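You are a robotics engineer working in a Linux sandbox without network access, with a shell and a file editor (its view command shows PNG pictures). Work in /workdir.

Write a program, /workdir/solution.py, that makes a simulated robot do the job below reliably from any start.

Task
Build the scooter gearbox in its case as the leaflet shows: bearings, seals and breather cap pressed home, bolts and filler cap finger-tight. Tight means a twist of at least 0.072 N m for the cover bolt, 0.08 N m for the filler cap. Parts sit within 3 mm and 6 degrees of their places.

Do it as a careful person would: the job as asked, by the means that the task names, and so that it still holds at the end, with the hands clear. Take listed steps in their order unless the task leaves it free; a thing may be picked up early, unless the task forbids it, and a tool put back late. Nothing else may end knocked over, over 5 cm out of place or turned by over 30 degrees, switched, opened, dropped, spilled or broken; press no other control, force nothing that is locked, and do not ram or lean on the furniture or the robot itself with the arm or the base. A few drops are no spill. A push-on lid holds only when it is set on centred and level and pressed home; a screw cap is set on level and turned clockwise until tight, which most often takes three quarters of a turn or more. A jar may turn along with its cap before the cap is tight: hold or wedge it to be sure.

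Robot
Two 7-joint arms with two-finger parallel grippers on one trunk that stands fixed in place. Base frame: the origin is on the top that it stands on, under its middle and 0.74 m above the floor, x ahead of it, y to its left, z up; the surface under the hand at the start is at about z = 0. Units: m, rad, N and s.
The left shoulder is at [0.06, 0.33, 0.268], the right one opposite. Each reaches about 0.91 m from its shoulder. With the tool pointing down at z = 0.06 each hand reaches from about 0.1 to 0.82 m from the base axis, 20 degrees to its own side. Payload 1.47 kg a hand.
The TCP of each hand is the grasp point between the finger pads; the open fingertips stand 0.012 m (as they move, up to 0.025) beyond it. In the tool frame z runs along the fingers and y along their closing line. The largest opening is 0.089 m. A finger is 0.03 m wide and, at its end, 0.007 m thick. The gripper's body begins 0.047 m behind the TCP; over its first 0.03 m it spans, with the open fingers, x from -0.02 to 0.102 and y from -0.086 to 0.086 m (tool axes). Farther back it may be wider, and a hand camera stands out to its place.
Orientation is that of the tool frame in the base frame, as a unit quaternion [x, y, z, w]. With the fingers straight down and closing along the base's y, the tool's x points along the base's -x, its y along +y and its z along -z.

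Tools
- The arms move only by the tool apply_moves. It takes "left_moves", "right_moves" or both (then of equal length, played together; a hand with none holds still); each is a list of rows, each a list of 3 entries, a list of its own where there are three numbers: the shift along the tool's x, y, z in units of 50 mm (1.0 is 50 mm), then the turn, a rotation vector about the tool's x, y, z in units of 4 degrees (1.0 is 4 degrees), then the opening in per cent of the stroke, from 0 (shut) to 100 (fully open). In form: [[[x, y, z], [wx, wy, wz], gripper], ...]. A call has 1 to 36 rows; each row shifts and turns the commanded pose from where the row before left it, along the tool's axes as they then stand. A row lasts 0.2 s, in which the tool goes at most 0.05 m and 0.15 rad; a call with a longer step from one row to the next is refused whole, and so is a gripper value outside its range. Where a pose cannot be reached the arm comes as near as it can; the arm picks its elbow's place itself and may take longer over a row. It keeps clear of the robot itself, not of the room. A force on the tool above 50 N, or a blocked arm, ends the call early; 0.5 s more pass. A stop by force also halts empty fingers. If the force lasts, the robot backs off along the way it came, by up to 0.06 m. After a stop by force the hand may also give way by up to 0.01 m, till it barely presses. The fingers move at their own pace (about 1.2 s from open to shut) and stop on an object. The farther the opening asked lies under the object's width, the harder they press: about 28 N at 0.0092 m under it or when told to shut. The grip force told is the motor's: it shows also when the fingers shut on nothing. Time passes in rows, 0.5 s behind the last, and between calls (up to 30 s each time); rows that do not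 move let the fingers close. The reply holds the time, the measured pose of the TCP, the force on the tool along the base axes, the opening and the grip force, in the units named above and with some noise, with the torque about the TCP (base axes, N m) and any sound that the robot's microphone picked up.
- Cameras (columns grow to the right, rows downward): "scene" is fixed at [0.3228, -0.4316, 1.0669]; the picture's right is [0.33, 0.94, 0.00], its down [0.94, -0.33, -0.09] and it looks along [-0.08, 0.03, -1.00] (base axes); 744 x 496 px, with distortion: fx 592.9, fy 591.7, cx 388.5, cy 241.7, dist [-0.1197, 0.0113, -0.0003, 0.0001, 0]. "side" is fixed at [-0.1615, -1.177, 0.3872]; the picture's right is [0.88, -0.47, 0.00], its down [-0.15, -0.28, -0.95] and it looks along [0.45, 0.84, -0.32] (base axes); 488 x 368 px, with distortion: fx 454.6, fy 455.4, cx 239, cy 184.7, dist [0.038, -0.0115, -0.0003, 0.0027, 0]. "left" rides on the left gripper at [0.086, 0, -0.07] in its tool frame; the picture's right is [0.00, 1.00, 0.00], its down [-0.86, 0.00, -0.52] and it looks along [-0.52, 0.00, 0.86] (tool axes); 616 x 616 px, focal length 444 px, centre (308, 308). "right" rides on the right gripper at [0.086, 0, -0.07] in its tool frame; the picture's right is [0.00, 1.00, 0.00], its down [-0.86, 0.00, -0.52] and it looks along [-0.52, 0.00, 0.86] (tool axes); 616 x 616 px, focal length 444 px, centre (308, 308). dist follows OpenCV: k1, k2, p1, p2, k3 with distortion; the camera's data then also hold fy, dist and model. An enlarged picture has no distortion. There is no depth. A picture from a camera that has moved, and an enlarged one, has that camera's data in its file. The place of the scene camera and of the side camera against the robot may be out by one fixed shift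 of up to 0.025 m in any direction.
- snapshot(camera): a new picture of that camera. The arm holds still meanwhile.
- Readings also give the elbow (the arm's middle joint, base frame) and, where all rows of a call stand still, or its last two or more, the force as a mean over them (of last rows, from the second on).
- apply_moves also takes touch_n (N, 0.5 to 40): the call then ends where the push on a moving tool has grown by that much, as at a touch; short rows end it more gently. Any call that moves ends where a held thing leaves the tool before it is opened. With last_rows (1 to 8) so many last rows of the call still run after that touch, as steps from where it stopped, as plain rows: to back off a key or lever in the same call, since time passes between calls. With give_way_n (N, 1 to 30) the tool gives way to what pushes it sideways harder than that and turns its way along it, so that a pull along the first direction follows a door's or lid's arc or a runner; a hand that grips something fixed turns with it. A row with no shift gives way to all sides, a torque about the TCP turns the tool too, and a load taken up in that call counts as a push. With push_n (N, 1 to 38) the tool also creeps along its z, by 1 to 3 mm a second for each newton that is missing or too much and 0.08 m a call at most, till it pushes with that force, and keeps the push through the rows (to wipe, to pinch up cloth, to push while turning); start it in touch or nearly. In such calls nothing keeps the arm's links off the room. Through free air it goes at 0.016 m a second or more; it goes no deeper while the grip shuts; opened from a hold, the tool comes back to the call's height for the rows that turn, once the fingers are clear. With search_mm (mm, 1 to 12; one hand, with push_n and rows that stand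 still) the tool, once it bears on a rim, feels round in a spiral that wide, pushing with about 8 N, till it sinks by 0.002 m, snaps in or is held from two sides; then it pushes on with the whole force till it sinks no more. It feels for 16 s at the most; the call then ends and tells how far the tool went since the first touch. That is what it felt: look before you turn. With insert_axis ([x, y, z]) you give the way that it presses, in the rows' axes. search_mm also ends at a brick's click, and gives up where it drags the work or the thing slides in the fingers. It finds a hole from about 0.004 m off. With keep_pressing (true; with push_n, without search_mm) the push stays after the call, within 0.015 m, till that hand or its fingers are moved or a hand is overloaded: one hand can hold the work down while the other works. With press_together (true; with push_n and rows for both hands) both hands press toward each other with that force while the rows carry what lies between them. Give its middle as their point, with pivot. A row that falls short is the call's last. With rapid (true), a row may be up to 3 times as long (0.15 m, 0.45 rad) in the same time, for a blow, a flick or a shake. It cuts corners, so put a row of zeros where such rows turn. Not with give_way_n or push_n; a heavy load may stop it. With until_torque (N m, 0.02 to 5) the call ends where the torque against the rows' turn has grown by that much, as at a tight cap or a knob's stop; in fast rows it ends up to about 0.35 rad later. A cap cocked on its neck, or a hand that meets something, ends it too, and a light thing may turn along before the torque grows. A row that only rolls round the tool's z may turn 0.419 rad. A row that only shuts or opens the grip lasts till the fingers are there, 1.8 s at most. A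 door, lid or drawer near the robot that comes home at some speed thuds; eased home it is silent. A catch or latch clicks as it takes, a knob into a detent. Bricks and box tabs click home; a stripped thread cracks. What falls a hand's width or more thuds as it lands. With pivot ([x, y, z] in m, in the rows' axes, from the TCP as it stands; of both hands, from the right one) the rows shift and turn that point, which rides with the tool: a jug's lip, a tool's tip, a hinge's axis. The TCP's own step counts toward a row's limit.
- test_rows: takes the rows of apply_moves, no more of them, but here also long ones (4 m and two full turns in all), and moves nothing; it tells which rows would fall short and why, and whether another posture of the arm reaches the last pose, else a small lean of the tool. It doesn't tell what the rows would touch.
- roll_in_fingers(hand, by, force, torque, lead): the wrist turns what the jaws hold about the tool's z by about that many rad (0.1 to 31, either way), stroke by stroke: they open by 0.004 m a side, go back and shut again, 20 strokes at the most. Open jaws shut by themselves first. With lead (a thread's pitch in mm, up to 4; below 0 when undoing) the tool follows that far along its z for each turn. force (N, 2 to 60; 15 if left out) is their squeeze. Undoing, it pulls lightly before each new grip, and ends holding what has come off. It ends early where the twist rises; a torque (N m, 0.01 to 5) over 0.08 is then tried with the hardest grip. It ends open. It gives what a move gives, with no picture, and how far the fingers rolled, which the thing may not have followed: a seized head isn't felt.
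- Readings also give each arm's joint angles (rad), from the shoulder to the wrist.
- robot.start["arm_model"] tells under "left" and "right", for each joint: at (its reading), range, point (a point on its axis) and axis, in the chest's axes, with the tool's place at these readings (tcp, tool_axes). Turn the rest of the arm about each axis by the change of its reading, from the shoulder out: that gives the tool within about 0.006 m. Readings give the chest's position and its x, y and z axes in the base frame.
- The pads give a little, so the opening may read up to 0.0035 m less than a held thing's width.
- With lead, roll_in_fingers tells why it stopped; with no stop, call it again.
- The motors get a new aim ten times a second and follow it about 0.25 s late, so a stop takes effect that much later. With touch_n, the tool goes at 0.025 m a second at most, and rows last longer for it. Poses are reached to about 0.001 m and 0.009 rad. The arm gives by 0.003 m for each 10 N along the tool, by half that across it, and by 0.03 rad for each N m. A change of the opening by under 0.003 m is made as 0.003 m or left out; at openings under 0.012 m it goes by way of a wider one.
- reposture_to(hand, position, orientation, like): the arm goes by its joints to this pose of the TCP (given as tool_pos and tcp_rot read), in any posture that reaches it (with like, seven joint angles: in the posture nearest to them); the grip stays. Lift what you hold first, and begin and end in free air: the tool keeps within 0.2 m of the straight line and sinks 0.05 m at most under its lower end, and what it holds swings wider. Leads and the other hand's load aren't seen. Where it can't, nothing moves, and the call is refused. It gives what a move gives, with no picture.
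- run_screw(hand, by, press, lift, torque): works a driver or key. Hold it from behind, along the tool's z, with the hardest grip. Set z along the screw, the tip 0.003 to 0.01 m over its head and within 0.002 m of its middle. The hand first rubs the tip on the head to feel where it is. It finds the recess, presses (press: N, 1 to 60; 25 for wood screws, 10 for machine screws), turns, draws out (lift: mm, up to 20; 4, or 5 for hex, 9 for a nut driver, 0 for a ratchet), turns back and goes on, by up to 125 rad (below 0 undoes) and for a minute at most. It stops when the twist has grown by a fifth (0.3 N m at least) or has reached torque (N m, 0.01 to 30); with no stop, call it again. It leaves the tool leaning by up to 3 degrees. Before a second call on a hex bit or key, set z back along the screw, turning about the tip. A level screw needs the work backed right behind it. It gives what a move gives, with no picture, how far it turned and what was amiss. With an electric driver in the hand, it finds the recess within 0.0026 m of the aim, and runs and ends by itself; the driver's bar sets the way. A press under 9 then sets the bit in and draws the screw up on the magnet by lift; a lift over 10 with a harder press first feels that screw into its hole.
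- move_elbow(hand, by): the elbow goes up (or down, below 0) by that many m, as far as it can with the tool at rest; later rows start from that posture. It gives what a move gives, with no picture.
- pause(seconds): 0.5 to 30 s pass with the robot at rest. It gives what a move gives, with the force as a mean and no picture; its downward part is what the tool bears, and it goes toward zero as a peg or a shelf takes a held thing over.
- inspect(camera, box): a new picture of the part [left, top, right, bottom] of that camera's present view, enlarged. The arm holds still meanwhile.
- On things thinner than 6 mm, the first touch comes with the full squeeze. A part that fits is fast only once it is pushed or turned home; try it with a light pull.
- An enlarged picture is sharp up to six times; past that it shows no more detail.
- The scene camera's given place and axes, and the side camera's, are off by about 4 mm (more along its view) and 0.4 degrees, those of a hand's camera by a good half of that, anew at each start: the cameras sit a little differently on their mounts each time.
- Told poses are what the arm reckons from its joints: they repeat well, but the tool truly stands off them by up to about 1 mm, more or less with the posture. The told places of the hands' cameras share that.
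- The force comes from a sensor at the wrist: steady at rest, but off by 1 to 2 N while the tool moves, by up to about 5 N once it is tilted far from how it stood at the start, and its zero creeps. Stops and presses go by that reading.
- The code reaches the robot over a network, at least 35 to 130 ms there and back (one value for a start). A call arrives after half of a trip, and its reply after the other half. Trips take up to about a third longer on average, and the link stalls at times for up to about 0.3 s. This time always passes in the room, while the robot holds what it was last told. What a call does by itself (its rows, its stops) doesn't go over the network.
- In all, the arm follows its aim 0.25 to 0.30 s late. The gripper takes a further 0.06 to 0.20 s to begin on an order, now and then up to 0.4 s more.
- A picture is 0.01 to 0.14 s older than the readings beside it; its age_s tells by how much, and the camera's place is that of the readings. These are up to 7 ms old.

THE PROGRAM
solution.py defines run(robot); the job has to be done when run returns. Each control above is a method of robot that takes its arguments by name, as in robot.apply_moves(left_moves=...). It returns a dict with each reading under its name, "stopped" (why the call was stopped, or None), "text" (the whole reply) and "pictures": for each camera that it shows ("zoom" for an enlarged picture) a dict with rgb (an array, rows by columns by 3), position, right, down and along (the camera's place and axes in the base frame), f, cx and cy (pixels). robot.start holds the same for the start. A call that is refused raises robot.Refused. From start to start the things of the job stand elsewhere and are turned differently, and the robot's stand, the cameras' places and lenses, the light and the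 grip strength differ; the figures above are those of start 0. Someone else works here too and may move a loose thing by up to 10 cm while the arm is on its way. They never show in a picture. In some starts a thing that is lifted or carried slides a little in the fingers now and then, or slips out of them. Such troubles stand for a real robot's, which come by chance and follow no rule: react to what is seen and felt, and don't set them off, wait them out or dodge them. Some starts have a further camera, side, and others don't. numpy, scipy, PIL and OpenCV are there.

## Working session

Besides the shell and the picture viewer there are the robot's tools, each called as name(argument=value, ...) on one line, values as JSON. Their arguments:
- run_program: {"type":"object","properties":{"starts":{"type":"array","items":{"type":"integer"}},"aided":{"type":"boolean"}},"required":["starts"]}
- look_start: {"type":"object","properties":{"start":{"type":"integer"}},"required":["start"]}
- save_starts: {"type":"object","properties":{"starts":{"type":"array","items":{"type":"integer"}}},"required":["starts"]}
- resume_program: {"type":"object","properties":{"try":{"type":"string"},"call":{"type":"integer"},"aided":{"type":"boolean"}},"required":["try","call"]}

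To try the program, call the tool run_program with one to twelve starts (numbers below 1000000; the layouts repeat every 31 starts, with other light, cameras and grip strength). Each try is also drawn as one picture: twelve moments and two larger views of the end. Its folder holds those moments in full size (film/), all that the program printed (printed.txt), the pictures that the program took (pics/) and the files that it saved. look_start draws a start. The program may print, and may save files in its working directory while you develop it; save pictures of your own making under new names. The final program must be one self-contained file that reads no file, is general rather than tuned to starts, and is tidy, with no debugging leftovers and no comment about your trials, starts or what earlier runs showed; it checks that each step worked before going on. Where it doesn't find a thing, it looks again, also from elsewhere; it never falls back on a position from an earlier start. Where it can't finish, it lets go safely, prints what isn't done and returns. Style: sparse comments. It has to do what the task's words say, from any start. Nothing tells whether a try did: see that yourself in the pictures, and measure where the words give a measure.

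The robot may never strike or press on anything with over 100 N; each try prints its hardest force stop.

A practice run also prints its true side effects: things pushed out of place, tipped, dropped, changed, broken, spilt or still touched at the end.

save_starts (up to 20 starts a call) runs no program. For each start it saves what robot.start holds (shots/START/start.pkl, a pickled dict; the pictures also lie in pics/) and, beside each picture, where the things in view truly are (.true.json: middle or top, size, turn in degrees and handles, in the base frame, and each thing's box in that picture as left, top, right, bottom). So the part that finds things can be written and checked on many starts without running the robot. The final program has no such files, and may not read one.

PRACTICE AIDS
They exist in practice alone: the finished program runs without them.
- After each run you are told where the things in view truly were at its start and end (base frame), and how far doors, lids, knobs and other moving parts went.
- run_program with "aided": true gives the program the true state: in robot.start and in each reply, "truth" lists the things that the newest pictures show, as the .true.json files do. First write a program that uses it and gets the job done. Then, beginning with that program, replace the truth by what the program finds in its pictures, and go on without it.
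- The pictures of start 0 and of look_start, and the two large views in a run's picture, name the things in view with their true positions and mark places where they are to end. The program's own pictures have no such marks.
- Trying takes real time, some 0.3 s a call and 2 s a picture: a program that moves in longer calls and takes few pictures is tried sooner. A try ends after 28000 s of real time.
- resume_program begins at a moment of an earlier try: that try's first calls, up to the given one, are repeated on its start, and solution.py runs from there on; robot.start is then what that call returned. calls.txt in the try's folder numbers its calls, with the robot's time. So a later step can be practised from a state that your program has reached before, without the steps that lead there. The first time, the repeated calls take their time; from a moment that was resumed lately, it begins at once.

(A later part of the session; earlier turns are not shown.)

```bash
cd /workdir && cat src/c_vision.py
```

```text
# Vision

LENS = np.array([86.0, 0.0, -70.0])
LENS_AXES = np.array([[0, -0.8546, -0.5193], [1, 0, 0], [0, -0.5193, 0.8546]])
FOCAL, PIXELS = 444.0, 616
TABLE_COLOUR = np.array([1.27, 1.0, 0.805])


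def sample(image, uv):
    uv = uv.astype(np.float32)
    return cv2.remap(image, uv[..., 0], uv[..., 1], cv2.INTER_LINEAR, borderMode=cv2.BORDER_REPLICATE)


def gradients(image, blur):
    """Slopes of each colour channel as parts of the local brightness."""
    image = image.astype(np.float32)
    light = 8 * (cv2.GaussianBlur(image.mean(2), (0, 0), 3)[..., None] + 25)
    cv2.GaussianBlur(image, (0, 0), blur, dst=image)
    return cv2.Sobel(image, cv2.CV_32F, 1, 0) / light, cv2.Sobel(image, cv2.CV_32F, 0, 1) / light


def edge_directions(image, blur):
    """The doubled angle of the edge at each pixel, as a vector that is shorter where the edge is faint."""
    gx, gy = gradients(image, blur)
    xx, yy, xy = (np.einsum("ijk,ijk->ij", a, b) for a, b in ((gx, gx), (gy, gy), (gx, gy)))
    return np.dstack([xx - yy, 2 * xy]) / (np.hypot(xx - yy, 2 * xy)[..., None] + (0.0175 / blur) ** 2)


def doubled(normals):
    x, y = normals.T
    return np.c_[x * x - y * y, 2 * x * y]


def likeness(colours, light, tint):
    """How well each colour suits a tint, from 0 to 1."""
    a, b, spread_a, spread_b, darkest, brightest = TINTS[tint]
    off = (np.log(colours[..., :2] / colours[..., 1:]) - (a, b)) / (spread_a, spread_b)
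    lit = colours.mean(-1) / light
    return (lit > darkest) * (lit < brightest) / (1 + (off ** 2).sum(-1) ** 3)


class View:
    """A picture of the hand camera. All views share the mount, which corrects its told place, and its colour gains."""

    def __init__(self, picture, tool, mount, gains):
        self.rgb = np.ascontiguousarray(picture["rgb"])
        axes = np.stack([picture[k] for k in ("right", "down", "along")], 1)
        self.told = pose(1000 * np.asarray(picture["position"]), turn_of(axes))
        self.f = picture["f"]
        self.centre = np.array([picture["cx"], picture["cy"]]) - 0.5
        self.tool, self.mount, self.gains = tool, mount, gains
        self.smooth = cv2.GaussianBlur(self.rgb, (0, 0), 0.7)

    @cached_property
    def slopes(self):
        return gradients(self.rgb, 1.0)

    @property
    def camera(self):
        return self.told @ self.mount

    def project(self, points):
        local = carry(inverse(self.camera), points)
        return self.centre + self.f * local[..., :2] / np.maximum(local[..., 2:], 1.0)

    def shows(self, uv, margin=3):
        return (uv > margin).all(-1) & (uv < np.array(self.rgb.shape[1::-1]) - 1 - margin).all(-1)

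    def grain(self, point):
        """Size of a pixel at a point."""
        return carry(inverse(self.camera), point)[2] / self.f

    def foot(self, height):
        """Where the middle of the picture meets a level plane."""
        camera = self.camera
        ray = camera[:3, :3] @ np.r_[(np.array(self.rgb.shape[1::-1]) / 2 - self.centre) / self.f, 1]
        return camera[:3, 3] + ray * (height - camera[2, 3]) / ray[2]

    def sighted(self, edges, place):
        """The edge points that can show in this picture: places, tangents and pixels."""
        if callable(edges):
            edges = edges(carry(inverse(place), self.camera[:3, 3]))
        points = carry(place, edges[:, :3])
        outward = edges[:, 3:5] @ place[:3, :2].T
        uv = self.project(points)
        sight = self.camera[:3, 3] - points
        facing = (outward * sight).sum(1) / np.linalg.norm(sight, axis=1)
        seen = self.shows(uv) & ((edges[:, 5] == 0) | (facing * edges[:, 5] > 0.08))
        tangents = np.c_[-edges[:, 4], edges[:, 3], ~edges[:, 3:5].any(1)] @ place[:3, :3].T
        return points[seen], tangents[seen], uv[seen]

    def across(self, points, tangents):
        """The normals of edges in the picture."""
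        along = self.project(points + 0.1 * tangents) - self.project(points)
        return along[:, ::-1] * (1, -1) / np.linalg.norm(along, axis=1, keepdims=True)

    def colours(self, probe, place):
        uv = self.sighted(probe, place)[2]
        return self.gains * (sample(self.smooth, uv[None])[0] + 2.0) if len(uv) else np.zeros((0, 3))

    def tinted(self, kind, place):
        """How well the colours at a place suit a kind of part, from 0 to 1."""
        around = self.colours(circle(kind.radius + 5, -kind.height / 2), place)
        light = np.median(around.mean(1)) if len(around) else self.smooth.mean()
        shares = []
        for tint, probe in kind.probes:
            colours = self.colours(probe, place)
            if len(colours) < 4:
                return 0.0
            shares.append(likeness(colours, light, tint).mean())
        return float(np.prod(np.clip(np.array(shares) / 0.7, 0, 1)))

    def match(self, edges, place, reach):
        """For each edge point in sight: its place, its normal in the picture, how far off the nearest edge is."""
        points, tangents, uv = self.sighted(edges, place)
        if not len(points):
            return points, uv, np.zeros(0), np.zeros(0)
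        normal = self.across(points, tangents)
        window = max(1.5, reach / self.grain(points.mean(0)))
        steps = np.arange(-np.ceil(window + 1), np.ceil(window + 1) + 0.1, 0.5)
        probes = uv[:, None] + steps[:, None] * normal[:, None]
        gx, gy = (sample(slope, probes) for slope in self.slopes)
        nx, ny = normal.T[:, :, None, None]
        across = np.linalg.norm(gx * nx + gy * ny, axis=2)
        askew = np.linalg.norm(gy * nx - gx * ny, axis=2)
        before, here, after = across[:, :-2], across[:, 1:-1], across[:, 2:]
        peak = (here > before) & (here >= after) & (here > 0.012) & (here > 2 * askew[:, 1:-1])
        merit = peak * np.sqrt(here) * np.exp(-(steps[1:-1] / window) ** 2)
        pick = np.arange(len(points)), merit.argmax(1)
        a, b, c = before[pick], here[pick], after[pick]
        offset = steps[1:-1][pick[1]] + 0.25 * (a - c) / np.minimum(a - 2 * b + c, -1e-9)
        found = merit[pick] > 0
        return points, normal, np.where(found, offset, 0), found * b / (b + 0.02)


class Plan:
    """A view redrawn on the xy plane of a frame, with the directions of its edges."""

    def __init__(self, view, frame, half, step):
        self.view, self.frame, self.step = view, frame, step
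        self.middle = int(half / step)
        corner = inverse(view.camera) @ self.frame_at((0, 0))
        lens = np.array([(view.f, 0, view.centre[0]), (0, view.f, view.centre[1]), (0, 0, 1)])
        warp = partial(cv2.warpPerspective, M=lens @ corner[:3, (0, 1, 3)] * (step, step, 1),
                       dsize=(2 * self.middle + 1,) * 2, flags=cv2.WARP_INVERSE_MAP | cv2.INTER_LINEAR)
        self.valid = warp(np.pad(np.ones(np.subtract(view.rgb.shape[:2], 8), np.uint8), 4))
        coarse = step / view.grain(frame[:3, 3])
        source = cv2.GaussianBlur(view.rgb, (0, 0), coarse / 2) if coarse > 1.3 else view.rgb
        self.rgb = warp(source, borderMode=cv2.BORDER_REPLICATE)
        self.directions = edge_directions(self.rgb, 0.7) * self.valid[..., None]

    def response(self, edges):
        """How well the edges fit, from 0 to 1, with their origin at each cell."""
        cells = edges[:, :2] / self.step
        half = int(abs(cells).max()) + 2
        kernel = np.zeros((2 * half + 1, 2 * half + 1, 2), np.float32)
        column, row = (np.round(cells).astype(int) + half).T
        np.add.at(kernel, (row, column), doubled(edges[:, 3:5]) / len(edges))
        return sum(cv2.filter2D(self.directions[..., i].copy(), -1, kernel[..., i].copy(), borderType=cv2.BORDER_CONSTANT)
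                   for i in (0, 1))

    def agreement(self, edges):
        """How well edges given in the plan's frame fit, from 0 to 1."""
        column, row = np.clip(np.round(edges[:, :2] / self.step).astype(int) + self.middle, 0, 2 * self.middle).T
        fits = self.directions[row, column] * doubled(edges[:, 3:5])
        return float(fits.sum() / max(self.valid[row, column].sum(), 0.6 * len(edges)))

    def peaks(self, score, least, apart, count):
        tops = (score > least) & (score == cv2.dilate(score, np.ones((2 * int(apart / self.step) + 1,) * 2)))
        cells = np.argwhere(tops)[np.argsort(-score[tops])[:count]]
        return [(float(score[tuple(cell)]), tuple(cell)) for cell in cells]

    def frame_at(self, cell):
        return self.frame @ level((cell[1] - self.middle) * self.step, (cell[0] - self.middle) * self.step, 0)


def white_balance(views):
    """Colour gains that give the table, which fills most of the views, its usual tint."""
    colours = np.vstack([view.smooth[::8, ::8].reshape(-1, 3) for view in views]) + 2.0
    return TABLE_COLOUR / np.median(colours / colours[:, 1:2], 0)


def best_turn(view, edges, place, period):
    """Turns a pose about its axis to where the edges fit best; gives how well they do, and the pose."""
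    count = int(period * np.linalg.norm(edges[:, :2], axis=1).max()) + 3
    places = [place @ level(0, 0, 0, period * i / count) for i in range(count)]
    return max(((float(np.mean([0, *view.match(edges, turned, 0.7)[3]])), turned) for turned in places),
               key=FIRST)


def search_round(view, kind, centre, half):
    """Likely poses of a round part whose top lies on the xy plane of the frame centre."""
    step = max(0.7 * view.grain(centre[:3, 3]), half / 350, kind.detail)
    heights = np.unique(kind.rims[:, 2])
    plans = [Plan(view, centre @ level(0, 0, z), half + kind.radius, step) for z in heights]
    scores = np.mean([plan.response(kind.rims[kind.rims[:, 2] == z]) for plan, z in zip(plans, heights)], 0)
    return [(score, plans[-1].frame_at(cell)) for score, cell in plans[-1].peaks(scores, 0.3, min(half / 10, 4), 80)]


def search_flange(view, kind, centre, half):
    """Likely poses of the case, gasket or cover, from pairs of holes."""
    plan = Plan(view, centre, half + kind.radius, 0.7)
    lugs = np.max([plan.response(circle(radius, 0)) for radius in (4.2, 6.1)], 0) + plan.response(circle(LUG, 0))
    found = [(cell[1] - plan.middle + 1j * (cell[0] - plan.middle)) * plan.step for _, cell in plan.peaks(lugs, 0.7, 8, 20)]
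    holes = [complex(*hole) for hole in BOLT_HOLES + DOWEL_HOLES]
    guesses = []
    for (p, q), (a, b) in product(combinations(found, 2), permutations(holes, 2)):
        if abs(abs(q - p) / abs(b - a) - 1) < 0.04:
            yaw = np.angle((q - p) / (b - a))
            origin = (p + q - (a + b) * np.exp(1j * yaw)) / 2
            guesses.append(centre @ level(origin.real, origin.imag, 0, yaw))
    guesses.sort(key=lambda guess: -plan.agreement(moved(kind.rims, inverse(centre) @ guess)))
    fitted = [fit([view], kind.edges, guess, (3, 3, 4, 0.01, 0.01, 0.03), (3, 1.5)) for guess in guesses[:2]]
    return [(share, place) for place, share in fitted]


def search(view, kind, centre=None, half=190):
    """The poses at which a part shows in a view, by shape and tint, with scores from 0 to 1, the best first."""
    centre = level(*view.foot(kind.top)) if centre is None else centre
    guesses = (search_flange if kind.period > np.pi else search_round)(view, kind, centre, half)
    if 30 * DEG < kind.period < np.pi:
        guesses = [best_turn(view, kind.edges, place, kind.period) for _, place in guesses if view.tinted(kind, place) > 0.4]
    scored = [(score * view.tinted(kind, place), place) for score, place in guesses]
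    return sorted((entry for entry in scored if entry[0] > 0.3), key=FIRST, reverse=True)


class SkinPlan(Plan):
    """A plan that also tells where the tints of a part's skin show."""

    def __init__(self, view, kind, frame, half):
        step = max(min(kind.size / 24, 1.1), 0.8 * view.grain(frame[:3, 3]), half / 70)
        super().__init__(view, frame, half + 1.3 * kind.size, step)
        colours = view.gains * (cv2.GaussianBlur(self.rgb, (0, 0), 0.6) + 2.0)
        light = 1.15 * ndimage.uniform_filter(colours.mean(2), int(3 * kind.size / self.step))
        self.skin = np.max([likeness(colours, light, tint) for tint in kind.skin], 0).astype(np.float32) * self.valid
        self.kind = kind

    def cast(self, points):
        """Where points show on the plan."""
        eye = carry(inverse(self.frame), self.view.camera[:3, 3])
        rays = carry(inverse(self.frame), points) - eye
        return eye - rays * eye[2] / rays[..., 2:]

    def outline(self, place):
        """The part's edges as they show on the plan, one for each cell."""
        points, tangents, _ = self.view.sighted(self.kind.edges, place)
        here, there = self.cast([points, points + 0.1 * tangents])
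        along = (there - here)[:, :2] / np.linalg.norm(there - here, axis=1, keepdims=True)
        once = np.unique(np.round(here[:, :2] / self.step) @ (1, 1j), return_index=True)[1]
        return np.c_[here, along[:, 1], -along[:, 0]][once]

    def standing_out(self, place):
        """For the part at each cell: how fully it would have its tints, and how much more so than its surroundings."""
        loops = [self.cast(carry(place, circle(*corner)[:, :3]))[:, :2] / self.step for corner in self.kind.profile]
        half = int(abs(np.vstack(loops)).max()) + 5
        free = np.ones((2 * half + 1,) * 2, np.uint8)
        for pair in zip(loops, loops[1:]):
            cv2.fillConvexPoly(free, cv2.convexHull(np.round(np.vstack(pair)).astype(np.int32) + half), 0)
        gap = cv2.distanceTransform(free, cv2.DIST_L2, 3)
        inside, outside = (cv2.filter2D(self.skin, -1, area / area.sum()) for area in (gap == 0, abs(gap - 2.5) < 1.2))
        return np.clip(inside / 0.6, 0, 1), np.clip(inside - outside, 0, 1)

    def faced(self, place):
        """How well the tints of the part's face suit, unless the face is seen edge-on."""
        sight = self.view.camera[:3, 3] - place[:3, 3]
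        shows = self.kind.probes and place[:3, 2] @ sight > 0.3 * np.linalg.norm(sight)
        return self.view.tinted(self.kind, place) if shows else 1 - 0.3 * bool(self.kind.probes)


def search_fallen(view, kind, centre, half):
    """Likely poses, with scores, of a part of any attitude whose middle lies about on the xy plane of a frame."""
    if not kind.profile:
        return search_flange(view, kind, centre, half)
    plan, found = SkinPlan(view, kind, centre, half), []
    spins = (0,) if callable(kind.edges) else np.arange(0, kind.period, 7.5 * DEG)
    for tilt in np.arange(0, kind.topple + 1, 15) * DEG:
        count = int(min(48, 4 * kind.height + 8) * np.sin(tilt) / len(spins) ** 0.5) + 1
        for bearing, spin in product(np.linspace(0, 2 * np.pi, count, endpoint=False), spins):
            attitude = level(0, 0, 0, bearing) @ pose(turn=(0, tilt, 0)) @ level(0, 0, kind.height / 2, spin)
            edges = plan.outline(centre @ attitude)
            if len(edges) > 20:
                filled, contrast = plan.standing_out(centre @ attitude)
                scores = (plan.response(edges) + 0.5 * contrast - 0.25) * filled * len(edges) ** 0.5
                found += [(score, plan.frame_at(cell) @ attitude) for score, cell in plan.peaks(scores, 1, kind.size / 2, 3)]
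    return [(score * plan.faced(place), place) for score, place in found]


def leading(scored, count, alike):
    """The best of some scored poses, without those that are like a better one."""
    places = []
    for score, place in sorted(scored, key=FIRST, reverse=True):
        if score > 0 and len(places) < count and not any(alike(place, other) for other in places):
            places.append(place)
    return places


def settle(views, kind, guesses):
    """Fits poses of any attitude to the views; gives them with how well they suit the worst view, the best first."""
    def suits(view, place):
        place = fit([view], kind.edges, place, (0.5, 0.5, 0.5, 0.003, 0.003, 0.003), (1, 0.35))[0] if views[1:] else place
        share = np.mean([0, *view.match(kind.edges, place, 0.3)[3]])
        if not kind.profile or not share:
            return share * view.tinted(kind, place) ** 0.5
        plan = SkinPlan(view, kind, level(*kind.middle(place)), 0)
        filled, contrast = (values[plan.middle, plan.middle] for values in plan.standing_out(place))
        return (share + 0.3 * contrast) * (filled * plan.faced(place)) ** 0.5

    reaches = np.geomspace(max(2.5, kind.size / 18), 0.7 if views[1:] else 0.35, 4)
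    places = [fit(views, kind.edges, guess, (6, 6, 6, 0.15, 0.15, 0.03), reaches)[0] for guess in guesses]
    return sorted(((min(suits(view, place) for view in views), place) for place in places), key=FIRST, reverse=True)


def along_sight(first, second, kind, place):
    """Moves a pose along the first view's line of sight to where it suits the second view best."""
    sight = kind.middle(place) - first.camera[:3, 3]
    return max((pose(sight * share) @ place for share in np.linspace(-0.07, 0.07, 21)),
               key=lambda slid: np.mean([0, *second.match(kind.edges, slid, 0.8)[3]]))


def measure(view, kind, centre, half, spread):
    """The pose of a part that is expected near centre, by shape alone, and the share of its edges that show."""
    guesses = [place for _, place in (search_flange if kind.period > np.pi else search_round)(view, kind, centre, half)[:4]]
    if 0 < kind.period < np.pi:
        guesses = [best_turn(view, kind.edges, place, kind.period)[1] for place in guesses]
    return max((fit([view], kind.edges, guess, spread) for guess in guesses + [centre]), key=SECOND)


def search_about(view, kind, place, pivot, spread):
    """Likely poses of a part that has shifted along and turned about the axes of a pivot by up to about spread."""
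    points, tangents, _ = view.sighted(kind.edges, place)
    few = slice(None, None, len(points) // 250 + 1)
    expected = doubled(view.across(points[few], tangents[few]))
    arms = carry(inverse(pivot), points[few])
    random = np.random.default_rng(0)
    best = np.zeros((12, 6))
    for scale, blur in ((1, 1), (0.4, 0.8), (0.2, 0.55), (0.08, 0.35)):
        field = edge_directions(view.rgb, max(0.8, blur * max(0.35, kind.radius / 70) / view.grain(place[:3, 3])))
        changes = best[:, None] + scale * np.asarray(spread) * random.normal(size=(len(best), 400, 6))
        changes[:, 0] = best
        scores = []
        for family in changes:
            shifted = arms @ Rotation.from_rotvec(family[:, 3:]).as_matrix().mT + family[:, None, :3]
            uv = view.project(carry(pivot, shifted))
            fits = (sample(field, uv) * expected).sum(2) * view.shows(uv)
            scores.append(fits.mean(1) - 0.003 * ((family / spread) ** 2).sum(1))
        best = changes[np.arange(len(best)), np.argmax(scores, 1)]
    order = np.argsort(-np.max(scores, 1))
    return [pivot @ pose(change[:3], change[3:]) @ inverse(pivot) @ place for change in best[order[:5]]]


def fit(views, edges, start, spread, reaches=(1.0, 0.5, 0.25), mount_spread=None):
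    """Moves a thing's edges onto those in the views; gives its pose and the share of edges that were found.

    spread tells how far the pose may be from start: along, then about, the thing's own axes.
    With mount_spread the camera's mount is fitted as well; its turns are about the tool's axes.
    """
    spreads = np.r_[spread, mount_spread if mount_spread is not None else []]
    mount = views[0].mount
    first_mount = mount.copy()
    change = np.zeros(len(spreads))
    place = start
    for reach in np.repeat(reaches, 3):
        rows, targets, hits = [np.diag(1 / spreads)], [-change / spreads], []
        for view in views:
            points, normal, offset, weight = view.match(edges, place, reach)
            camera = view.camera
            local = carry(inverse(camera), points)
            grain = local[:, 2] / view.f
            pull = np.c_[normal, -(normal * local[:, :2]).sum(1) / local[:, 2]]
            world = pull @ camera[:3, :3].T
            slope = np.c_[world @ start[:3, :3], np.cross(points - place[:3, 3], world) @ start[:3, :3]]
            if mount_spread is not None:
                slope = np.c_[slope, -pull, -np.cross(local, pull) @ LENS_AXES.T]
            miss = offset * grain
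            noise = np.maximum(0.06, 0.5 * grain)
            trust = np.sqrt(weight / (1 + (miss / np.maximum(0.5 * reach, 0.6 * grain)) ** 2) ** 2) / noise
            rows.append(slope * trust[:, None])
            targets.append(miss * trust)
            hits.append((weight > 0) & (abs(miss) < np.maximum(0.15, 0.9 * grain)))
        change += np.linalg.lstsq(np.vstack(rows), np.concatenate(targets), rcond=None)[0]
        place = start @ pose(change[:3], change[3:6])
        if mount_spread is not None:
            mount[:] = first_mount @ pose(change[6:9], change[9:] @ LENS_AXES)
    hits = np.concatenate(hits)
    return place, float(hits.sum() / max(len(hits), 20))
```

```bash
cd /workdir && cat src/d_hand.py
```

```text
# The arm

STROKE = 88.8
SHOULDER = np.array([60.0, -330.0, 268.0])
FLIPPING_PLACE = upright(260, -430, 250, 90 * DEG)
FLIPPED_REACH = 540.0
GIVE = np.array([0.14, 0.14, 0.3])  # mm for each N


def tip_reach(opening):
    """How far the fingertips stand beyond the TCP."""
    return float(np.interp(opening, (0, 13, 27, 40, 53, 71, 89), (24.2, 24.8, 24.8, 24.0, 22.5, 18.2, 12.1)))


def bearing_of(point):
    return np.arctan2(point[1] - SHOULDER[1], point[0] - SHOULDER[0])


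def wrist_of(tool):
    return carry(tool, (0, 0, -247))


def span(tool):
    """Distance from the shoulder to the wrist's centre when the wrist is not flipped."""
    wrist = wrist_of(tool)
    return float(np.hypot(distance(wrist, SHOULDER) - 76, wrist[2] - SHOULDER[2]))


def cramped(tool):
    """Whether the elbow would have to fold past its end for a pose, unless the wrist is flipped."""
    return span(tool) < 146


def wrist_angle(tool, flipped):
    return wrap(bearing_of(wrist_of(tool)) + (0.75 if flipped else np.pi) - yaw_of(tool))


def strain(tool):
    """How awkward a pose is for the arm; 100 or more if it is out of reach."""
    inward = distance(tool[:3, 3], SHOULDER) - distance(wrist_of(tool), SHOULDER)
    beyond = span(tool) > 610 or inward > 150 or abs(wrist_angle(tool, cramped(tool))) > 2.7
    return 100 * beyond + 2 * cramped(tool) + max(inward, 0) / 30


def drawn_back(tool, by):
    """A pose moved back, as steeply as a part between the fingers allows."""
    way = tool[:3, (0, 2)] @ tool[2, (0, 2)]
    return pose(by * way / np.linalg.norm(way)) @ tool


def off_the_base(tool, least=215):
    """A pose moved out from the arm's base so far that the hand can turn freely."""
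    out = tool[:2, 3] - SHOULDER[:2]
    return pose((*out * max(least / np.linalg.norm(out) - 1, 0), 0)) @ tool


def at_height(tool, height):
    return pose((0, 0, height - tool[2, 3])) @ tool


def between(start, end, step):
    """Poses along a straight line, one for each row."""
    shift, turn = end[:3, 3] - start[:3, 3], turn_of(inverse(start) @ end)
    count = int(max(np.linalg.norm(shift) / step, np.linalg.norm(turn) / 0.14)) + 1
    return [pose(shift * i / count) @ start @ pose(turn=turn * i / count) for i in range(1, count + 1)]


class Arm:
    def __init__(self, start, side):
        self.model = model = start["arm_model"][side]
        self.chest = pose(1000 * np.asarray(start["chest position"]))
        self.tool = pose(1000 * np.asarray(model["tcp"]), turn_of(np.transpose(model["tool_axes"])))
        self.limits = np.transpose(model["range"])[:, :6] + [[0.05], [-0.05]]

    def forward(self, joints):
        chain = self.chest
        for at, point, axis, angle in zip(self.model["at"], self.model["point"], self.model["axis"], joints):
            pivot = 1000 * np.asarray(point)
            chain = chain @ pose(pivot, np.asarray(axis) * (angle - at)) @ pose(-pivot)
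        return chain @ self.tool

    def posture(self, tool, flipped):
        """Joint angles for a tool pose, with the elbow up."""
        seed = np.array([0.8, -0.5, -0.6, 2.5, 2.7, -1] if flipped else [0, -0.5, 0, 2.5, 0, 1])
        seed[0] += bearing_of(tool[:3, 3])

        def misfit(joints):
            error = inverse(tool) @ self.forward([*joints, 0])
            return np.r_[error[:3, 3], 200 * (error[:3, 2] - (0, 0, 1)), (joints - seed) * (0.3, 0.3, 3, 0.3, 6, 0.3)]

        joints = least_squares(misfit, seed, bounds=self.limits, ftol=1e-3).x
        return np.r_[joints, yaw_of(inverse(self.forward([*joints, 0])) @ tool)]


class Hand:
    def __init__(self, robot, side):
        self.robot, self.side = robot, side
        self.reply = robot.start
        self.asked = STROKE
        self.arm = Arm(robot.start, side) if 'arm_model' in robot.start else dev_arm(side)
        self.mount, self.gains = np.eye(4), np.ones(3)
        self.lens = None
        self.aim = self.pose
        self.holds = 0.0
        self.left_at = None
        self.snapped = False

    def reading(self, name):
        return np.asarray(self.reply[f"{self.side}_{name}"], float)

    @property
    def pose(self):
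        return pose(1000 * self.reading("tool_pos"), Rotation.from_quat(self.reading("tcp_rot")).as_rotvec())

    @property
    def xyz(self):
        return self.pose[:3, 3]

    @property
    def opening(self):
        return 1000 * float(self.reading("opening"))

    @property
    def tips(self):
        """Height of the fingertips."""
        return self.xyz[2] - tip_reach(self.opening)

    @property
    def force(self):
        return self.reading("force")

    @property
    def twist(self):
        return float(self.reading("torque")[2])

    @property
    def flipped(self):
        return bool(abs(self.reading("joint angles")[4]) > np.pi / 2)

    def use(self, control, **arguments):
        """Calls a control; gives the reason if it was stopped."""
        self.reply = getattr(self.robot, control)(**arguments)
        self.snapped |= any(line.startswith("heard") and "snap" in line for line in self.reply["text"].splitlines())
        if self.holds:
            self.left_at = self.xyz
        if self.opening < self.holds - 4:
            self.aim, self.holds = self.pose, 0.0
            raise Trouble("the part slipped out of the fingers")
        if "out of reach" in self.reply["text"]:
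            self.aim = self.pose
            raise OutOfReach("the arm cannot reach there")
        return self.reply["stopped"]

    def follow(self, path, **options):
        """Takes the commanded pose through a list of poses, one for each row."""
        grip = float(np.clip(100 * self.asked / STROKE, 0, 100))
        stopped = None
        while path and not stopped:
            poses, path = [self.aim, *path[:36]], path[36:]
            steps = [inverse(a) @ b for a, b in zip(poses, poses[1:])]
            rows = [[list(np.round(step[:3, 3] / 50, 6)), list(np.round(turn_of(step) / (4 * DEG), 6)), grip]
                    for step in steps]
            stopped = self.use("apply_moves", **{f"{self.side}_moves": rows}, **options)
            self.aim = poses[-1]
        if stopped:
            self.aim = at_height(min(poses, key=lambda tool: apart(tool, self.pose, 50)), self.xyz[2])
        if np.linalg.norm(self.force) < 3 and apart(self.aim, self.pose, 100) > 2.5:
            self.aim = self.pose
        return stopped

    def stay(self, rows, **options):
        return self.follow([self.aim] * rows, **options)

    def line(self, target, step=40.0, rest=0, **options):
        return self.follow(between(self.aim, target, step) + [target] * rest, **options)

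    def through(self, corners):
        legs = [leg for leg in zip([self.aim] + corners, corners) if not np.allclose(*leg, atol=1e-3)]
        return self.follow([tool for leg in legs for tool in between(*leg, 45)] + corners[-1:])

    def arc(self, target, least):
        """Poses that lead round the arm's base to over a target, turning the way that the wrist allows."""
        first, last = off_the_base(self.aim, least), off_the_base(target, least)
        swing = wrap(bearing_of(last[:3, 3]) - bearing_of(first[:3, 3]))
        wrist = self.reading("joint angles")[6]
        turn = swing + wrist - wrap(wrist + swing - yaw_of(last) + yaw_of(first))
        lean = turn_of(inverse(level(0, 0, 0, turn) @ first) @ last)
        radii = [distance(tool[:3, 3], SHOULDER) for tool in (first, last)]
        length = np.hypot(max(radii) * swing, radii[1] - radii[0])
        corners = []
        for share in np.linspace(0, 1, int(max(length / 42, abs(turn) / 0.13)) + 2):
            corner = level(0, 0, 0, share * turn) @ first @ pose(turn=share * lean)
            spoke = level(*SHOULDER, bearing_of(first[:3, 3]) + share * swing)
            corner[:3, 3] = carry(spoke, (np.interp(share, (0, 1), radii), 0, 0))
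            corners.append(corner)
        return [self.aim, *corners, target]

    def shift(self, x=0.0, y=0.0, z=0.0, **options):
        return self.line(pose((x, y, z)) @ self.aim, **options)

    def rise_to(self, height, **options):
        if self.aim[2, 3] < height - 1:
            return self.shift(z=height - self.aim[2, 3], **options)
        return None

    def grip(self, opening):
        self.asked, self.holds = opening, 0.0
        self.stay(2)

    def roll(self, by, lead):
        """Screws clockwise, stroke by stroke; gives how far, and whether the twist rose."""
        self.holds = 0.0
        stopped = self.use("roll_in_fingers", hand=self.side, by=by, force=15, torque=0.1, lead=lead)
        self.aim, self.asked = self.pose, self.opening
        return float(self.reply["fingers rolled"]), bool(stopped)

    def bear_down(self, force):
        """Builds up a straight push, cancelling the side force that the arm's give brings."""
        for _ in range(8):
            wanting = force - self.force[2]
            if wanting < 1.5 or self.shift(*GIVE * (*self.force[:2], -min(wanting + 1, 13)), step=1.5):
                break

    def ease(self):
        """Takes the strain off the tool without moving it."""
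        if np.linalg.norm(self.aim[:3, 3] - self.xyz) > 1.2:
            self.line(pose(self.xyz - self.aim[:3, 3]) @ self.aim, step=3)

    def swing(self, target, flipped):
        """Goes through free air by the joints, in stages if the robot finds no way in one."""
        for stages in (1, 4, 8):
            try:
                way = np.linspace(self.reading("joint angles"), self.arm.posture(target, flipped), stages + 1)[1:]
                for tool, joints in zip([*map(self.arm.forward, way[:-1]), target], way):
                    stopped = self.use("reposture_to", hand=self.side, position=list(tool[:3, 3] / 1000),
                                       orientation=list(Rotation.from_matrix(tool[:3, :3]).as_quat()), like=list(joints))
                    self.aim = self.pose if stopped else tool
                    if stopped:
                        raise Trouble("the arm met something on its way")
                return
            except self.robot.Refused:
                continue
        self.line(target)

    def travel(self, target, flipped=False):
        if distance(self.xyz, SHOULDER) < 210:
            self.line(off_the_base(self.aim))
        if flipped != self.flipped:
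            self.swing(FLIPPING_PLACE, self.flipped)
            self.swing(FLIPPING_PLACE, flipped)
        self.swing(off_the_base(target), flipped)
        if distance(target[:3, 3], SHOULDER) < 215:
            self.line(target)

    def view(self, box=None):
        """Takes a picture. Once the lens's place on the hand is known, the picture is tied to the last reading."""
        if box is None:
            picture = self.robot.snapshot(camera=self.side)["pictures"][self.side]
        else:
            picture = self.robot.inspect(camera=self.side, box=[int(v) for v in box])["pictures"]["zoom"]
        view = View(picture, self.pose, self.mount, self.gains)
        if self.lens is not None:
            view.told = self.pose @ self.lens
        return view

    def view_of(self, points, margin):
        """An enlarged picture that takes in the points and a margin round them."""
        local = (carry(inverse(self.pose), np.atleast_2d(points)) - LENS) @ LENS_AXES
        depth = np.maximum(local[:, 2:], 20)
        uv = PIXELS / 2 + FOCAL * local[:, :2] / depth
        low, high = (uv - FOCAL * margin / depth).min(0), (uv + FOCAL * margin / depth).max(0)
        size = int(np.clip((high - low).max(), PIXELS / 6 + 1, PIXELS))
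        left, top = np.clip((low + high - size) / 2, 0, PIXELS - size).astype(int)
        return self.view((left, top, left + size, top + size))
```

```bash
cd /workdir && cat src/e_bench.py
```

```text
# The table

KIT = {CASE: 1, COVER: 1, GASKET: 1, FINAL_GEAR: 1, COUNTERSHAFT: 1, LARGE_BEARING: 1, MEDIUM_BEARING: 1,
       SMALL_BEARING: 1, OUTPUT_SEAL: 1, INPUT_SEAL: 1, FILLER: 1, WASHER: 1, BOLT: 4, DOWEL: 2, BREATHER: 1,
       OUTPUT_SHAFT: 1, INPUT_SHAFT: 1}
OUTLOOKS = ((100, -680, 0), (255, -690, 0), (410, -670, 0), (410, -410, 15), (320, -420, 90), (400, -160, 110),
            (170, -150, 180))
TRAVEL_HEIGHT = 210.0
LEAFLET = 235.0  # behind the middle of the case
SURE = 0.68
BERTH = 14.0
STAND_TOP = 17.0


def outline(kind, place):
    """Discs (x, y, radius, top) that cover a thing."""
    discs = [(0, 0, z, radius) for radius, z in kind.profile]
    if kind.period > np.pi:
        discs = [(*centre, 0, LUG) for centre in BOLT_HOLES + DOWEL_HOLES]
        discs += [(*centre, -38 if kind is CASE else 0, radius + WALL) for centre, radius in CAVITY]
    if kind is COVER:
        discs += [(*INPUT, 12, 18), (*OUTPUT, 12, 21), (*NIPPLE, 12, 7)]
    if kind is CASE:
        discs += [(*point[:3], WALL / 2) for point in contour(WALL / 2, 0)[::2]]
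        discs += [(x, y, -54, 35) for x in (-83, -42, 0, 42, 83) for y in (-36, 36)]
    x, y, z = carry(place, np.array(discs)[:, :3]).T
    return np.c_[x, y, np.array(discs)[:, 3], z]


@cache
def hull(opening):
    """Points that fill the gripper and the wrist, in the tool's frame."""
    half = opening / 2
    slices = ((-15, 15, half + 7, 0), (-11, 11, half + 14, 8), (-15, 15, half + 7, 20), (-20, 20, half + 24, 38),
              (-20, 20, half + 42, 48), (18, 102, 50, 68), (-45, 45, 60, 95), (-45, 45, 45, 140), (-50, 50, 50, 200))
    return np.array([(x, y, tip_reach(opening) - back) for first, last, width, back in slices
                     for x in np.linspace(first, last, 7) for y in np.linspace(-width, width, 9)])


def room(tool, opening, discs):
    """The narrowest gap between the gripper and the discs; a gap above a disc counts fourfold."""
    points = carry(tool, hull(round(opening)))
    discs = discs[discs[:, 3] > points[:, 2].min() - 10]
    gaps = np.maximum(cdist(points[:, :2], discs[:, :2]) - discs[:, 2], 4 * (points[:, 2:] - discs[:, 3]))
    return float(gaps.min(initial=99))


def shadow(kind, place):
    """A disc (x, y, radius, bottom) that covers a part from below."""
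    foot = min(carry(place, circle(kind.radius, z)[:, :3])[:, 2].min() for z in (0, -kind.height))
    return np.array([*place[:2, 3], kind.radius + kind.height * np.sin(tilt_of(place)), foot])


def leeway_of(kind, place, discs):
    """The narrowest gap between a part and the discs."""
    x, y, radius, foot = shadow(kind, place)
    aside = np.linalg.norm(discs[:, :2] - (x, y), axis=1) - discs[:, 2] - radius
    return float(np.maximum(aside, foot - discs[:, 3]).min())


def safe_height(tool, opening, kind, held, discs):
    """The least height of the tool at which the gripper and the part in it pass over the discs."""
    under = np.vstack([np.insert(carry(tool, hull(round(opening))), 2, 0, 1), shadow(kind, tool @ held)])
    near = cdist(under[:, :2], discs[:, :2]) < under[:, 2:3] + discs[:, 2] + BERTH
    return tool[2, 3] + BERTH - (under[:, 3:] - np.maximum(discs[:, 3], STAND_TOP))[near].min()


def other_way_up(kind, place):
    return place @ pose((0, 0, -kind.height), (np.pi, 0, 0))


def lowest_of(kind, place):
    edges = np.vstack([circle(*corner) for corner in kind.profile] or [contour(WALL, -kind.height)])
    return carry(place, edges[:, :3])[:, 2].min()


def steady_tilts(kind):
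    """The tilts at which a part lies on a level top."""
    corners = np.array([(side * radius, z) for radius, z in kind.profile for side in (1, -1)], np.float32)
    corners = cv2.convexHull(corners)[:, 0] if kind.profile else np.zeros((0, 2))
    return [0] + [abs(np.arctan2(z, x)) for x, z in np.roll(corners, -1, 0) - corners if np.hypot(x, z) > 7]


def at_rest(kind, place):
    """A fallen part's pose, laid on the table if it nearly is; of two like ends the upper one is taken as its top."""
    change = min(np.array(steady_tilts(kind)) - tilt_of(place), key=abs)
    if lowest_of(kind, place) < 3.5:
        if abs(change) * kind.size < 2:
            place = tipped(place, kind.middle(place), change)
        place = pose((0, 0, -lowest_of(kind, place))) @ place
    return other_way_up(kind, place) if kind.topple == 90 and tilt_of(place) > 90 * DEG else place


class Bench:
    """Keeps track of where the case and the loose parts are."""

    def __init__(self, hand):
        self.hand = hand
        self.case = None
        self.layer = (CASE, CASE.top)
        self.built_up = CASE.top
        self.wanted = dict(KIT)
        self.loose = []
        self.fitted = []
        self.stands = []
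        self.tried = []
        self.last_seen = {}

    def go_over(self, tool, flipped=False, height=TRAVEL_HEIGHT, near=40.0):
        """Goes to a pose from above; unless it is near, the arm takes a new posture for it."""
        hand = self.hand
        turn = np.linalg.norm(turn_of(inverse(hand.pose) @ tool))
        if distance(hand.xyz, tool[:3, 3]) >= near or turn > 0.2 or flipped != hand.flipped:
            hand.rise_to(height)
            hand.travel(at_height(tool, max(height, tool[2, 3])), flipped)
        else:
            hand.rise_to(tool[2, 3])
        hand.line(tool, rest=1)

    def carry_to(self, tool, flipped, kind, held):
        """Takes a held part to a pose, level and as low as is safe."""
        hand = self.hand
        if flipped != hand.flipped or cramped(tool) and hand.reading("joint angles")[1] > 0:
            return self.go_over(tool, flipped)
        way = hand.arc(tool, 215 if kind.radius < 50 else 260)
        discs = self.obstacles(max(way, key=lambda corner: corner[0, 3]))[:-1]
        safe = partial(safe_height, opening=hand.opening, kind=kind, held=held, discs=discs)
        legs = [max(map(safe, between(*leg, 14))) for leg in zip(way, way[1:] + [tool])]
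        way = list(map(at_height, way, np.maximum.accumulate([max(hand.aim[2, 3], safe(way[0])), *legs])[1:]))
        dbg("carry", np.array([(corner @ held)[2, 3] - kind.height for corner in way]).round(), safe(tool) - tool[2, 3])
        try:
            if hand.through(way + [at_height(tool, max(tool[2, 3], safe(tool)))]):
                raise Trouble(f"the {kind.name} met something on its way")
        except OutOfReach:
            self.go_over(tool, flipped, near=0)

    def watch(self, x, y, yaw, short):
        """Holds the camera high and so far short of a spot."""
        tool = upright(0, 0, 0, yaw, -15 * DEG)
        lens = np.array([x - short * np.cos(yaw), y - short * np.sin(yaw), 350])
        self.go_over(pose(lens - carry(tool, LENS)) @ tool)

    def overlook(self, shift):
        """Views of the whole work place."""
        views = []
        for x, y, yaw in OUTLOOKS:
            self.watch(x + shift, y + shift, yaw * DEG, 35)
            views += [self.hand.view((left, 0, left + 390, 390)) for left in (0, 226)]
        self.hand.gains[:] = white_balance(views)
        return views

    def credit(self, kind, point):
        """How far to trust a find: less on the leaflet, whose drawings look like parts, and where one was not there."""
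        on_leaflet = self.case is not None and point[0] > self.case[0, 3] + LEAFLET - 10
        return 0.5 ** (on_leaflet + sum(other is kind and distance(point, spot) < 10 for other, spot in self.tried))

    def behind_case(self, point, eye):
        sight = [eye + (point - eye) * (eye[2] - z) / (eye[2] - point[2]) for z in (point[2], max(point[2], 70))]
        return self.case is not None and beyond_cavity(carry(inverse(self.case), sight)).min() < WALL

    def taken(self, point, radius):
        """Whether a known thing lies at a point."""
        discs = np.vstack([outline(*thing) for thing in self.loose + self.fitted] + [(0, 1e3, 0, 0)])
        return (np.linalg.norm(discs[:, :2] - point[:2], axis=1) < discs[:, 2] + min(radius, 20) - 3).any()

    def places(self, kind):
        return [place for other, place in self.loose if other is kind]

    def forget(self, place):
        self.loose = [thing for thing in self.loose if thing[1] is not place]

    def survey(self, shift=0.0):
        """Finds all loose parts anew, the larger and clearer ones first."""
        self.loose, views = [], self.overlook(shift)
        for kind in filter(self.wanted.get, KIT):
            found = [(score * self.credit(kind, place[:3, 3]), place, view) for view in views
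                     for score, place in search(view, kind) if score > 0.45 and place[1, 3] < 10]
            for _, place, view in sorted(found, key=FIRST, reverse=True):
                point = place[:3, 3]
                if (len(self.places(kind)) == self.wanted[kind] or self.behind_case(point, view.camera[:3, 3])
                        or self.taken(point, kind.radius)):
                    continue
                if kind is WASHER:
                    place = best_turn(view, RAILS, place, np.pi)[1]
                self.loose.append((kind, level(*point[:2], kind.top, yaw_of(place))))
                self.last_seen[kind] = self.loose[-1][1][:3, 3]
                if kind is CASE:
                    self.case = self.loose[-1][1]
        dbg("missing", [(kind.name, self.wanted[kind] - len(self.places(kind))) for kind in KIT if len(self.places(kind)) < self.wanted[kind]], self.hand.gains)

    def calibrate(self):
        """Finds the camera's true place on the hand by turning the wrist over the case."""
        hand, (x, y, _) = self.hand, self.where(CASE)[:3, 3]
        hand.mount[:] = np.eye(4)
        yaws = bearing_of((x, y)) + np.array([45, 135, 225, 315]) * DEG
        self.go_over(upright(x, y, 235, yaws[0]))
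        views = []
        for height, yaw in zip([235] * 4 + [130] * 4, [*yaws, *yaws[::-1]]):
            hand.line(upright(x, y, height, yaw), rest=1)
            views.append(hand.view())
        places = [place for view in views[:4] for _, place in search(view, CASE, level(x, y, CASE.top), 30)[:1]]
        if len(places) < 4:
            raise Trouble("the case does not show from all sides")
        case = level(*np.mean(places, 0)[:2, 3], CASE.top, yaw_of(places[0]))
        offsets = [(case - place)[:3, 3] @ view.camera[:3, :3] for view, place in zip(views, places)]
        hand.mount[:] = hand.mount @ pose(np.mean(offsets, 0))
        for count, reaches in ((4, (3, 2, 1, 0.5)), (8, (1.5, 1, 0.6))):
            case, share = fit(views[:count], CASE.edges, case, (5, 5, 0.01, 0.005, 0.005, 0.03), reaches,
                              (3, 3, 5, 0.01, 0.01, 1e-6))
        dbg("calibrated", share, hand.mount[:3, 3], turn_of(hand.mount) / DEG)
        if share < 0.35:
            raise Trouble("the views of the case disagree")
        self.forget(self.where(CASE))
        self.case, self.fitted, self.wanted[CASE] = case, [(CASE, case)], 0
        lens = np.mean([inverse(view.tool) @ view.told for view in views], 0)
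        hand.lens = pose(lens[:3, 3], turn_of(lens))

    def note_stands(self):
        ends = [self.where(kind)[:2, 3] for kind in (INPUT_SHAFT, OUTPUT_SHAFT)]
        self.stands = [(*at, 25, STAND_TOP) for at in np.linspace(*ends, 7)]
        self.stands += [(*place[:2, 3], 21, STAND_TOP) for place in self.places(BOLT)]

    def where(self, kind):
        """The pose of the nearest loose part of a kind; looks round again if one is missing."""
        for shift in (0, 50, -50):
            if len(self.places(kind)) < (1 if shift else self.wanted[kind]):
                self.survey(shift)
        if self.case is None:
            raise GiveUp("the case is nowhere to be seen")
        if self.places(kind):
            return min(self.places(kind), key=lambda place: distance(place[:3, 3], SHOULDER))
        place = self.hunt(kind, self.last_seen.get(kind, self.case[:3, 3]))
        if place is None:
            raise GiveUp(f"the {kind.name} is nowhere to be seen")
        return place

    def peer(self, spot, turn, short):
        """Points the camera down at a spot, from a side that is turned against the way to the arm's base."""
        x, y = off_the_base(level(min(spot[0], 420), np.clip(spot[1], -760, -90), 0), 230)[:2, 3]
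        self.watch(x, y, bearing_of((x, y)) + np.pi + turn * DEG, short)

    def sightings(self, kind, spot, half):
        """Close views of what may be a stray part near a spot, each with the poses that suit it best."""
        look, lowest = kind.fallen, min(kind.radius, kind.height / 2)
        by_case = beyond_cavity(carry(inverse(self.case), (*spot, 0))) < 30 + half
        heights = lowest + np.array([4, 35, 68][:3 if by_case else 1 + (kind.height > 50)])
        view = self.hand.view_of([(*spot, z) for z in heights], half + 5 + kind.size)

        def same_spot(a, b):
            return distance(*view.project([kind.middle(a), kind.middle(b)])) * view.grain(a[:3, 3]) < 0.8 * kind.size

        others = [place for other, place in self.loose + self.fitted if other is kind]
        found = [(score, place) for z in heights for score, place in search_fallen(view, look, level(*spot, z), half)
                 if not any(same_spot(place, other) for other in others)]
        for guess in leading(found, half // 10 if kind.profile else 1, same_spot):
            if any(same_spot(guess, other) for other in others):
                continue
            close = self.hand.view_of(kind.middle(guess), 1.3 * kind.size + 10)
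            guesses = search_fallen(close, look, level(*kind.middle(guess)), 0.3 * kind.size + 10)
            fits = settle([close], look, leading(guesses, 8, lambda a, b: a[:3, 2] @ b[:3, 2] > 0.95))
            dbg("sighting", kind.middle(guess), *[f"{s:.2f}/{tilt_of(p) / DEG:.0f}" for s, p in fits[:3]])
            if fits and fits[0][0] > 0.55 and not any(same_spot(fits[0][1], other) for other in others):
                others.append(fits[0][1])
                yield close, [place for _, place in fits[:3]] + [levelled(fits[0][1])]

    def examine(self, kind, spot, turn, half):
        """The pose of a stray part near a spot on which two views from different sides agree best, and how well."""
        self.peer(spot, turn, 0)
        sightings, look, best = list(self.sightings(kind, spot, half)), kind.fallen, (0, None)
        for side in (-turn, 0) if sightings else ():
            self.peer(spot, side, 130)
            for close, guesses in sightings:
                other = self.hand.view_of(kind.middle(guesses[0]), kind.size + 20)
                score, place = settle([close, other], look, [along_sight(close, other, look, at) for at in guesses])[0]
                score *= self.credit(kind, place[:3, 3]) ** 0.25 * (lowest_of(kind, place) > -7)
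                dbg("second", kind.middle(place), score, tilt_of(place) / DEG)
                best = max(best, (score, place), key=FIRST)
                if best[0] > SURE:
                    return best
        return best

    def hunt(self, kind, near):
        """Finds a part that may lie in any attitude, beginning near a point; the longer it takes, the less will do."""
        steps = np.array(sorted(product(range(-2, 3), repeat=2), key=np.linalg.norm))
        spots = [(spot, turn) for turn, shift in ((80, 0), (-80, 55)) for spot in near[:2] + shift + 110 * steps
                 if -80 < spot[0] < 560 and -850 < spot[1] < 20 and distance(spot, SHOULDER) > 40]
        best, checked = (0, None), []
        for number, (spot, turn) in enumerate(spots):
            score, place = self.examine(kind, spot, turn, 60)
            if score > 0.38 and all(distance(kind.middle(place), other) > 8 for other in checked):
                checked.append(kind.middle(place))
                best = max(best, (score - 0.1, place), self.examine(kind, checked[-1][:2], -turn, 20), key=FIRST)
            if best[0] > max(SURE - 0.016 * number, 0.4):
                return at_rest(kind, best[1])
        return None

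    def obstacles(self, place):
        """Discs for all that stands round a place, the arm's base last; the leaflet stands close behind the parts."""
        discs = [outline(*thing) for thing in self.loose + self.fitted] + self.stands
        back = max(place[0, 3] + 40, self.case[0, 3] + LEAFLET)
        discs += [(back + 1000 + 0.3 * z, place[1, 3], 1000, z + 20) for z in range(0, 200, 20)]
        return np.vstack(discs + [(0, 0, 1e4, -1), (*SHOULDER[:2], 83, 400)])
```

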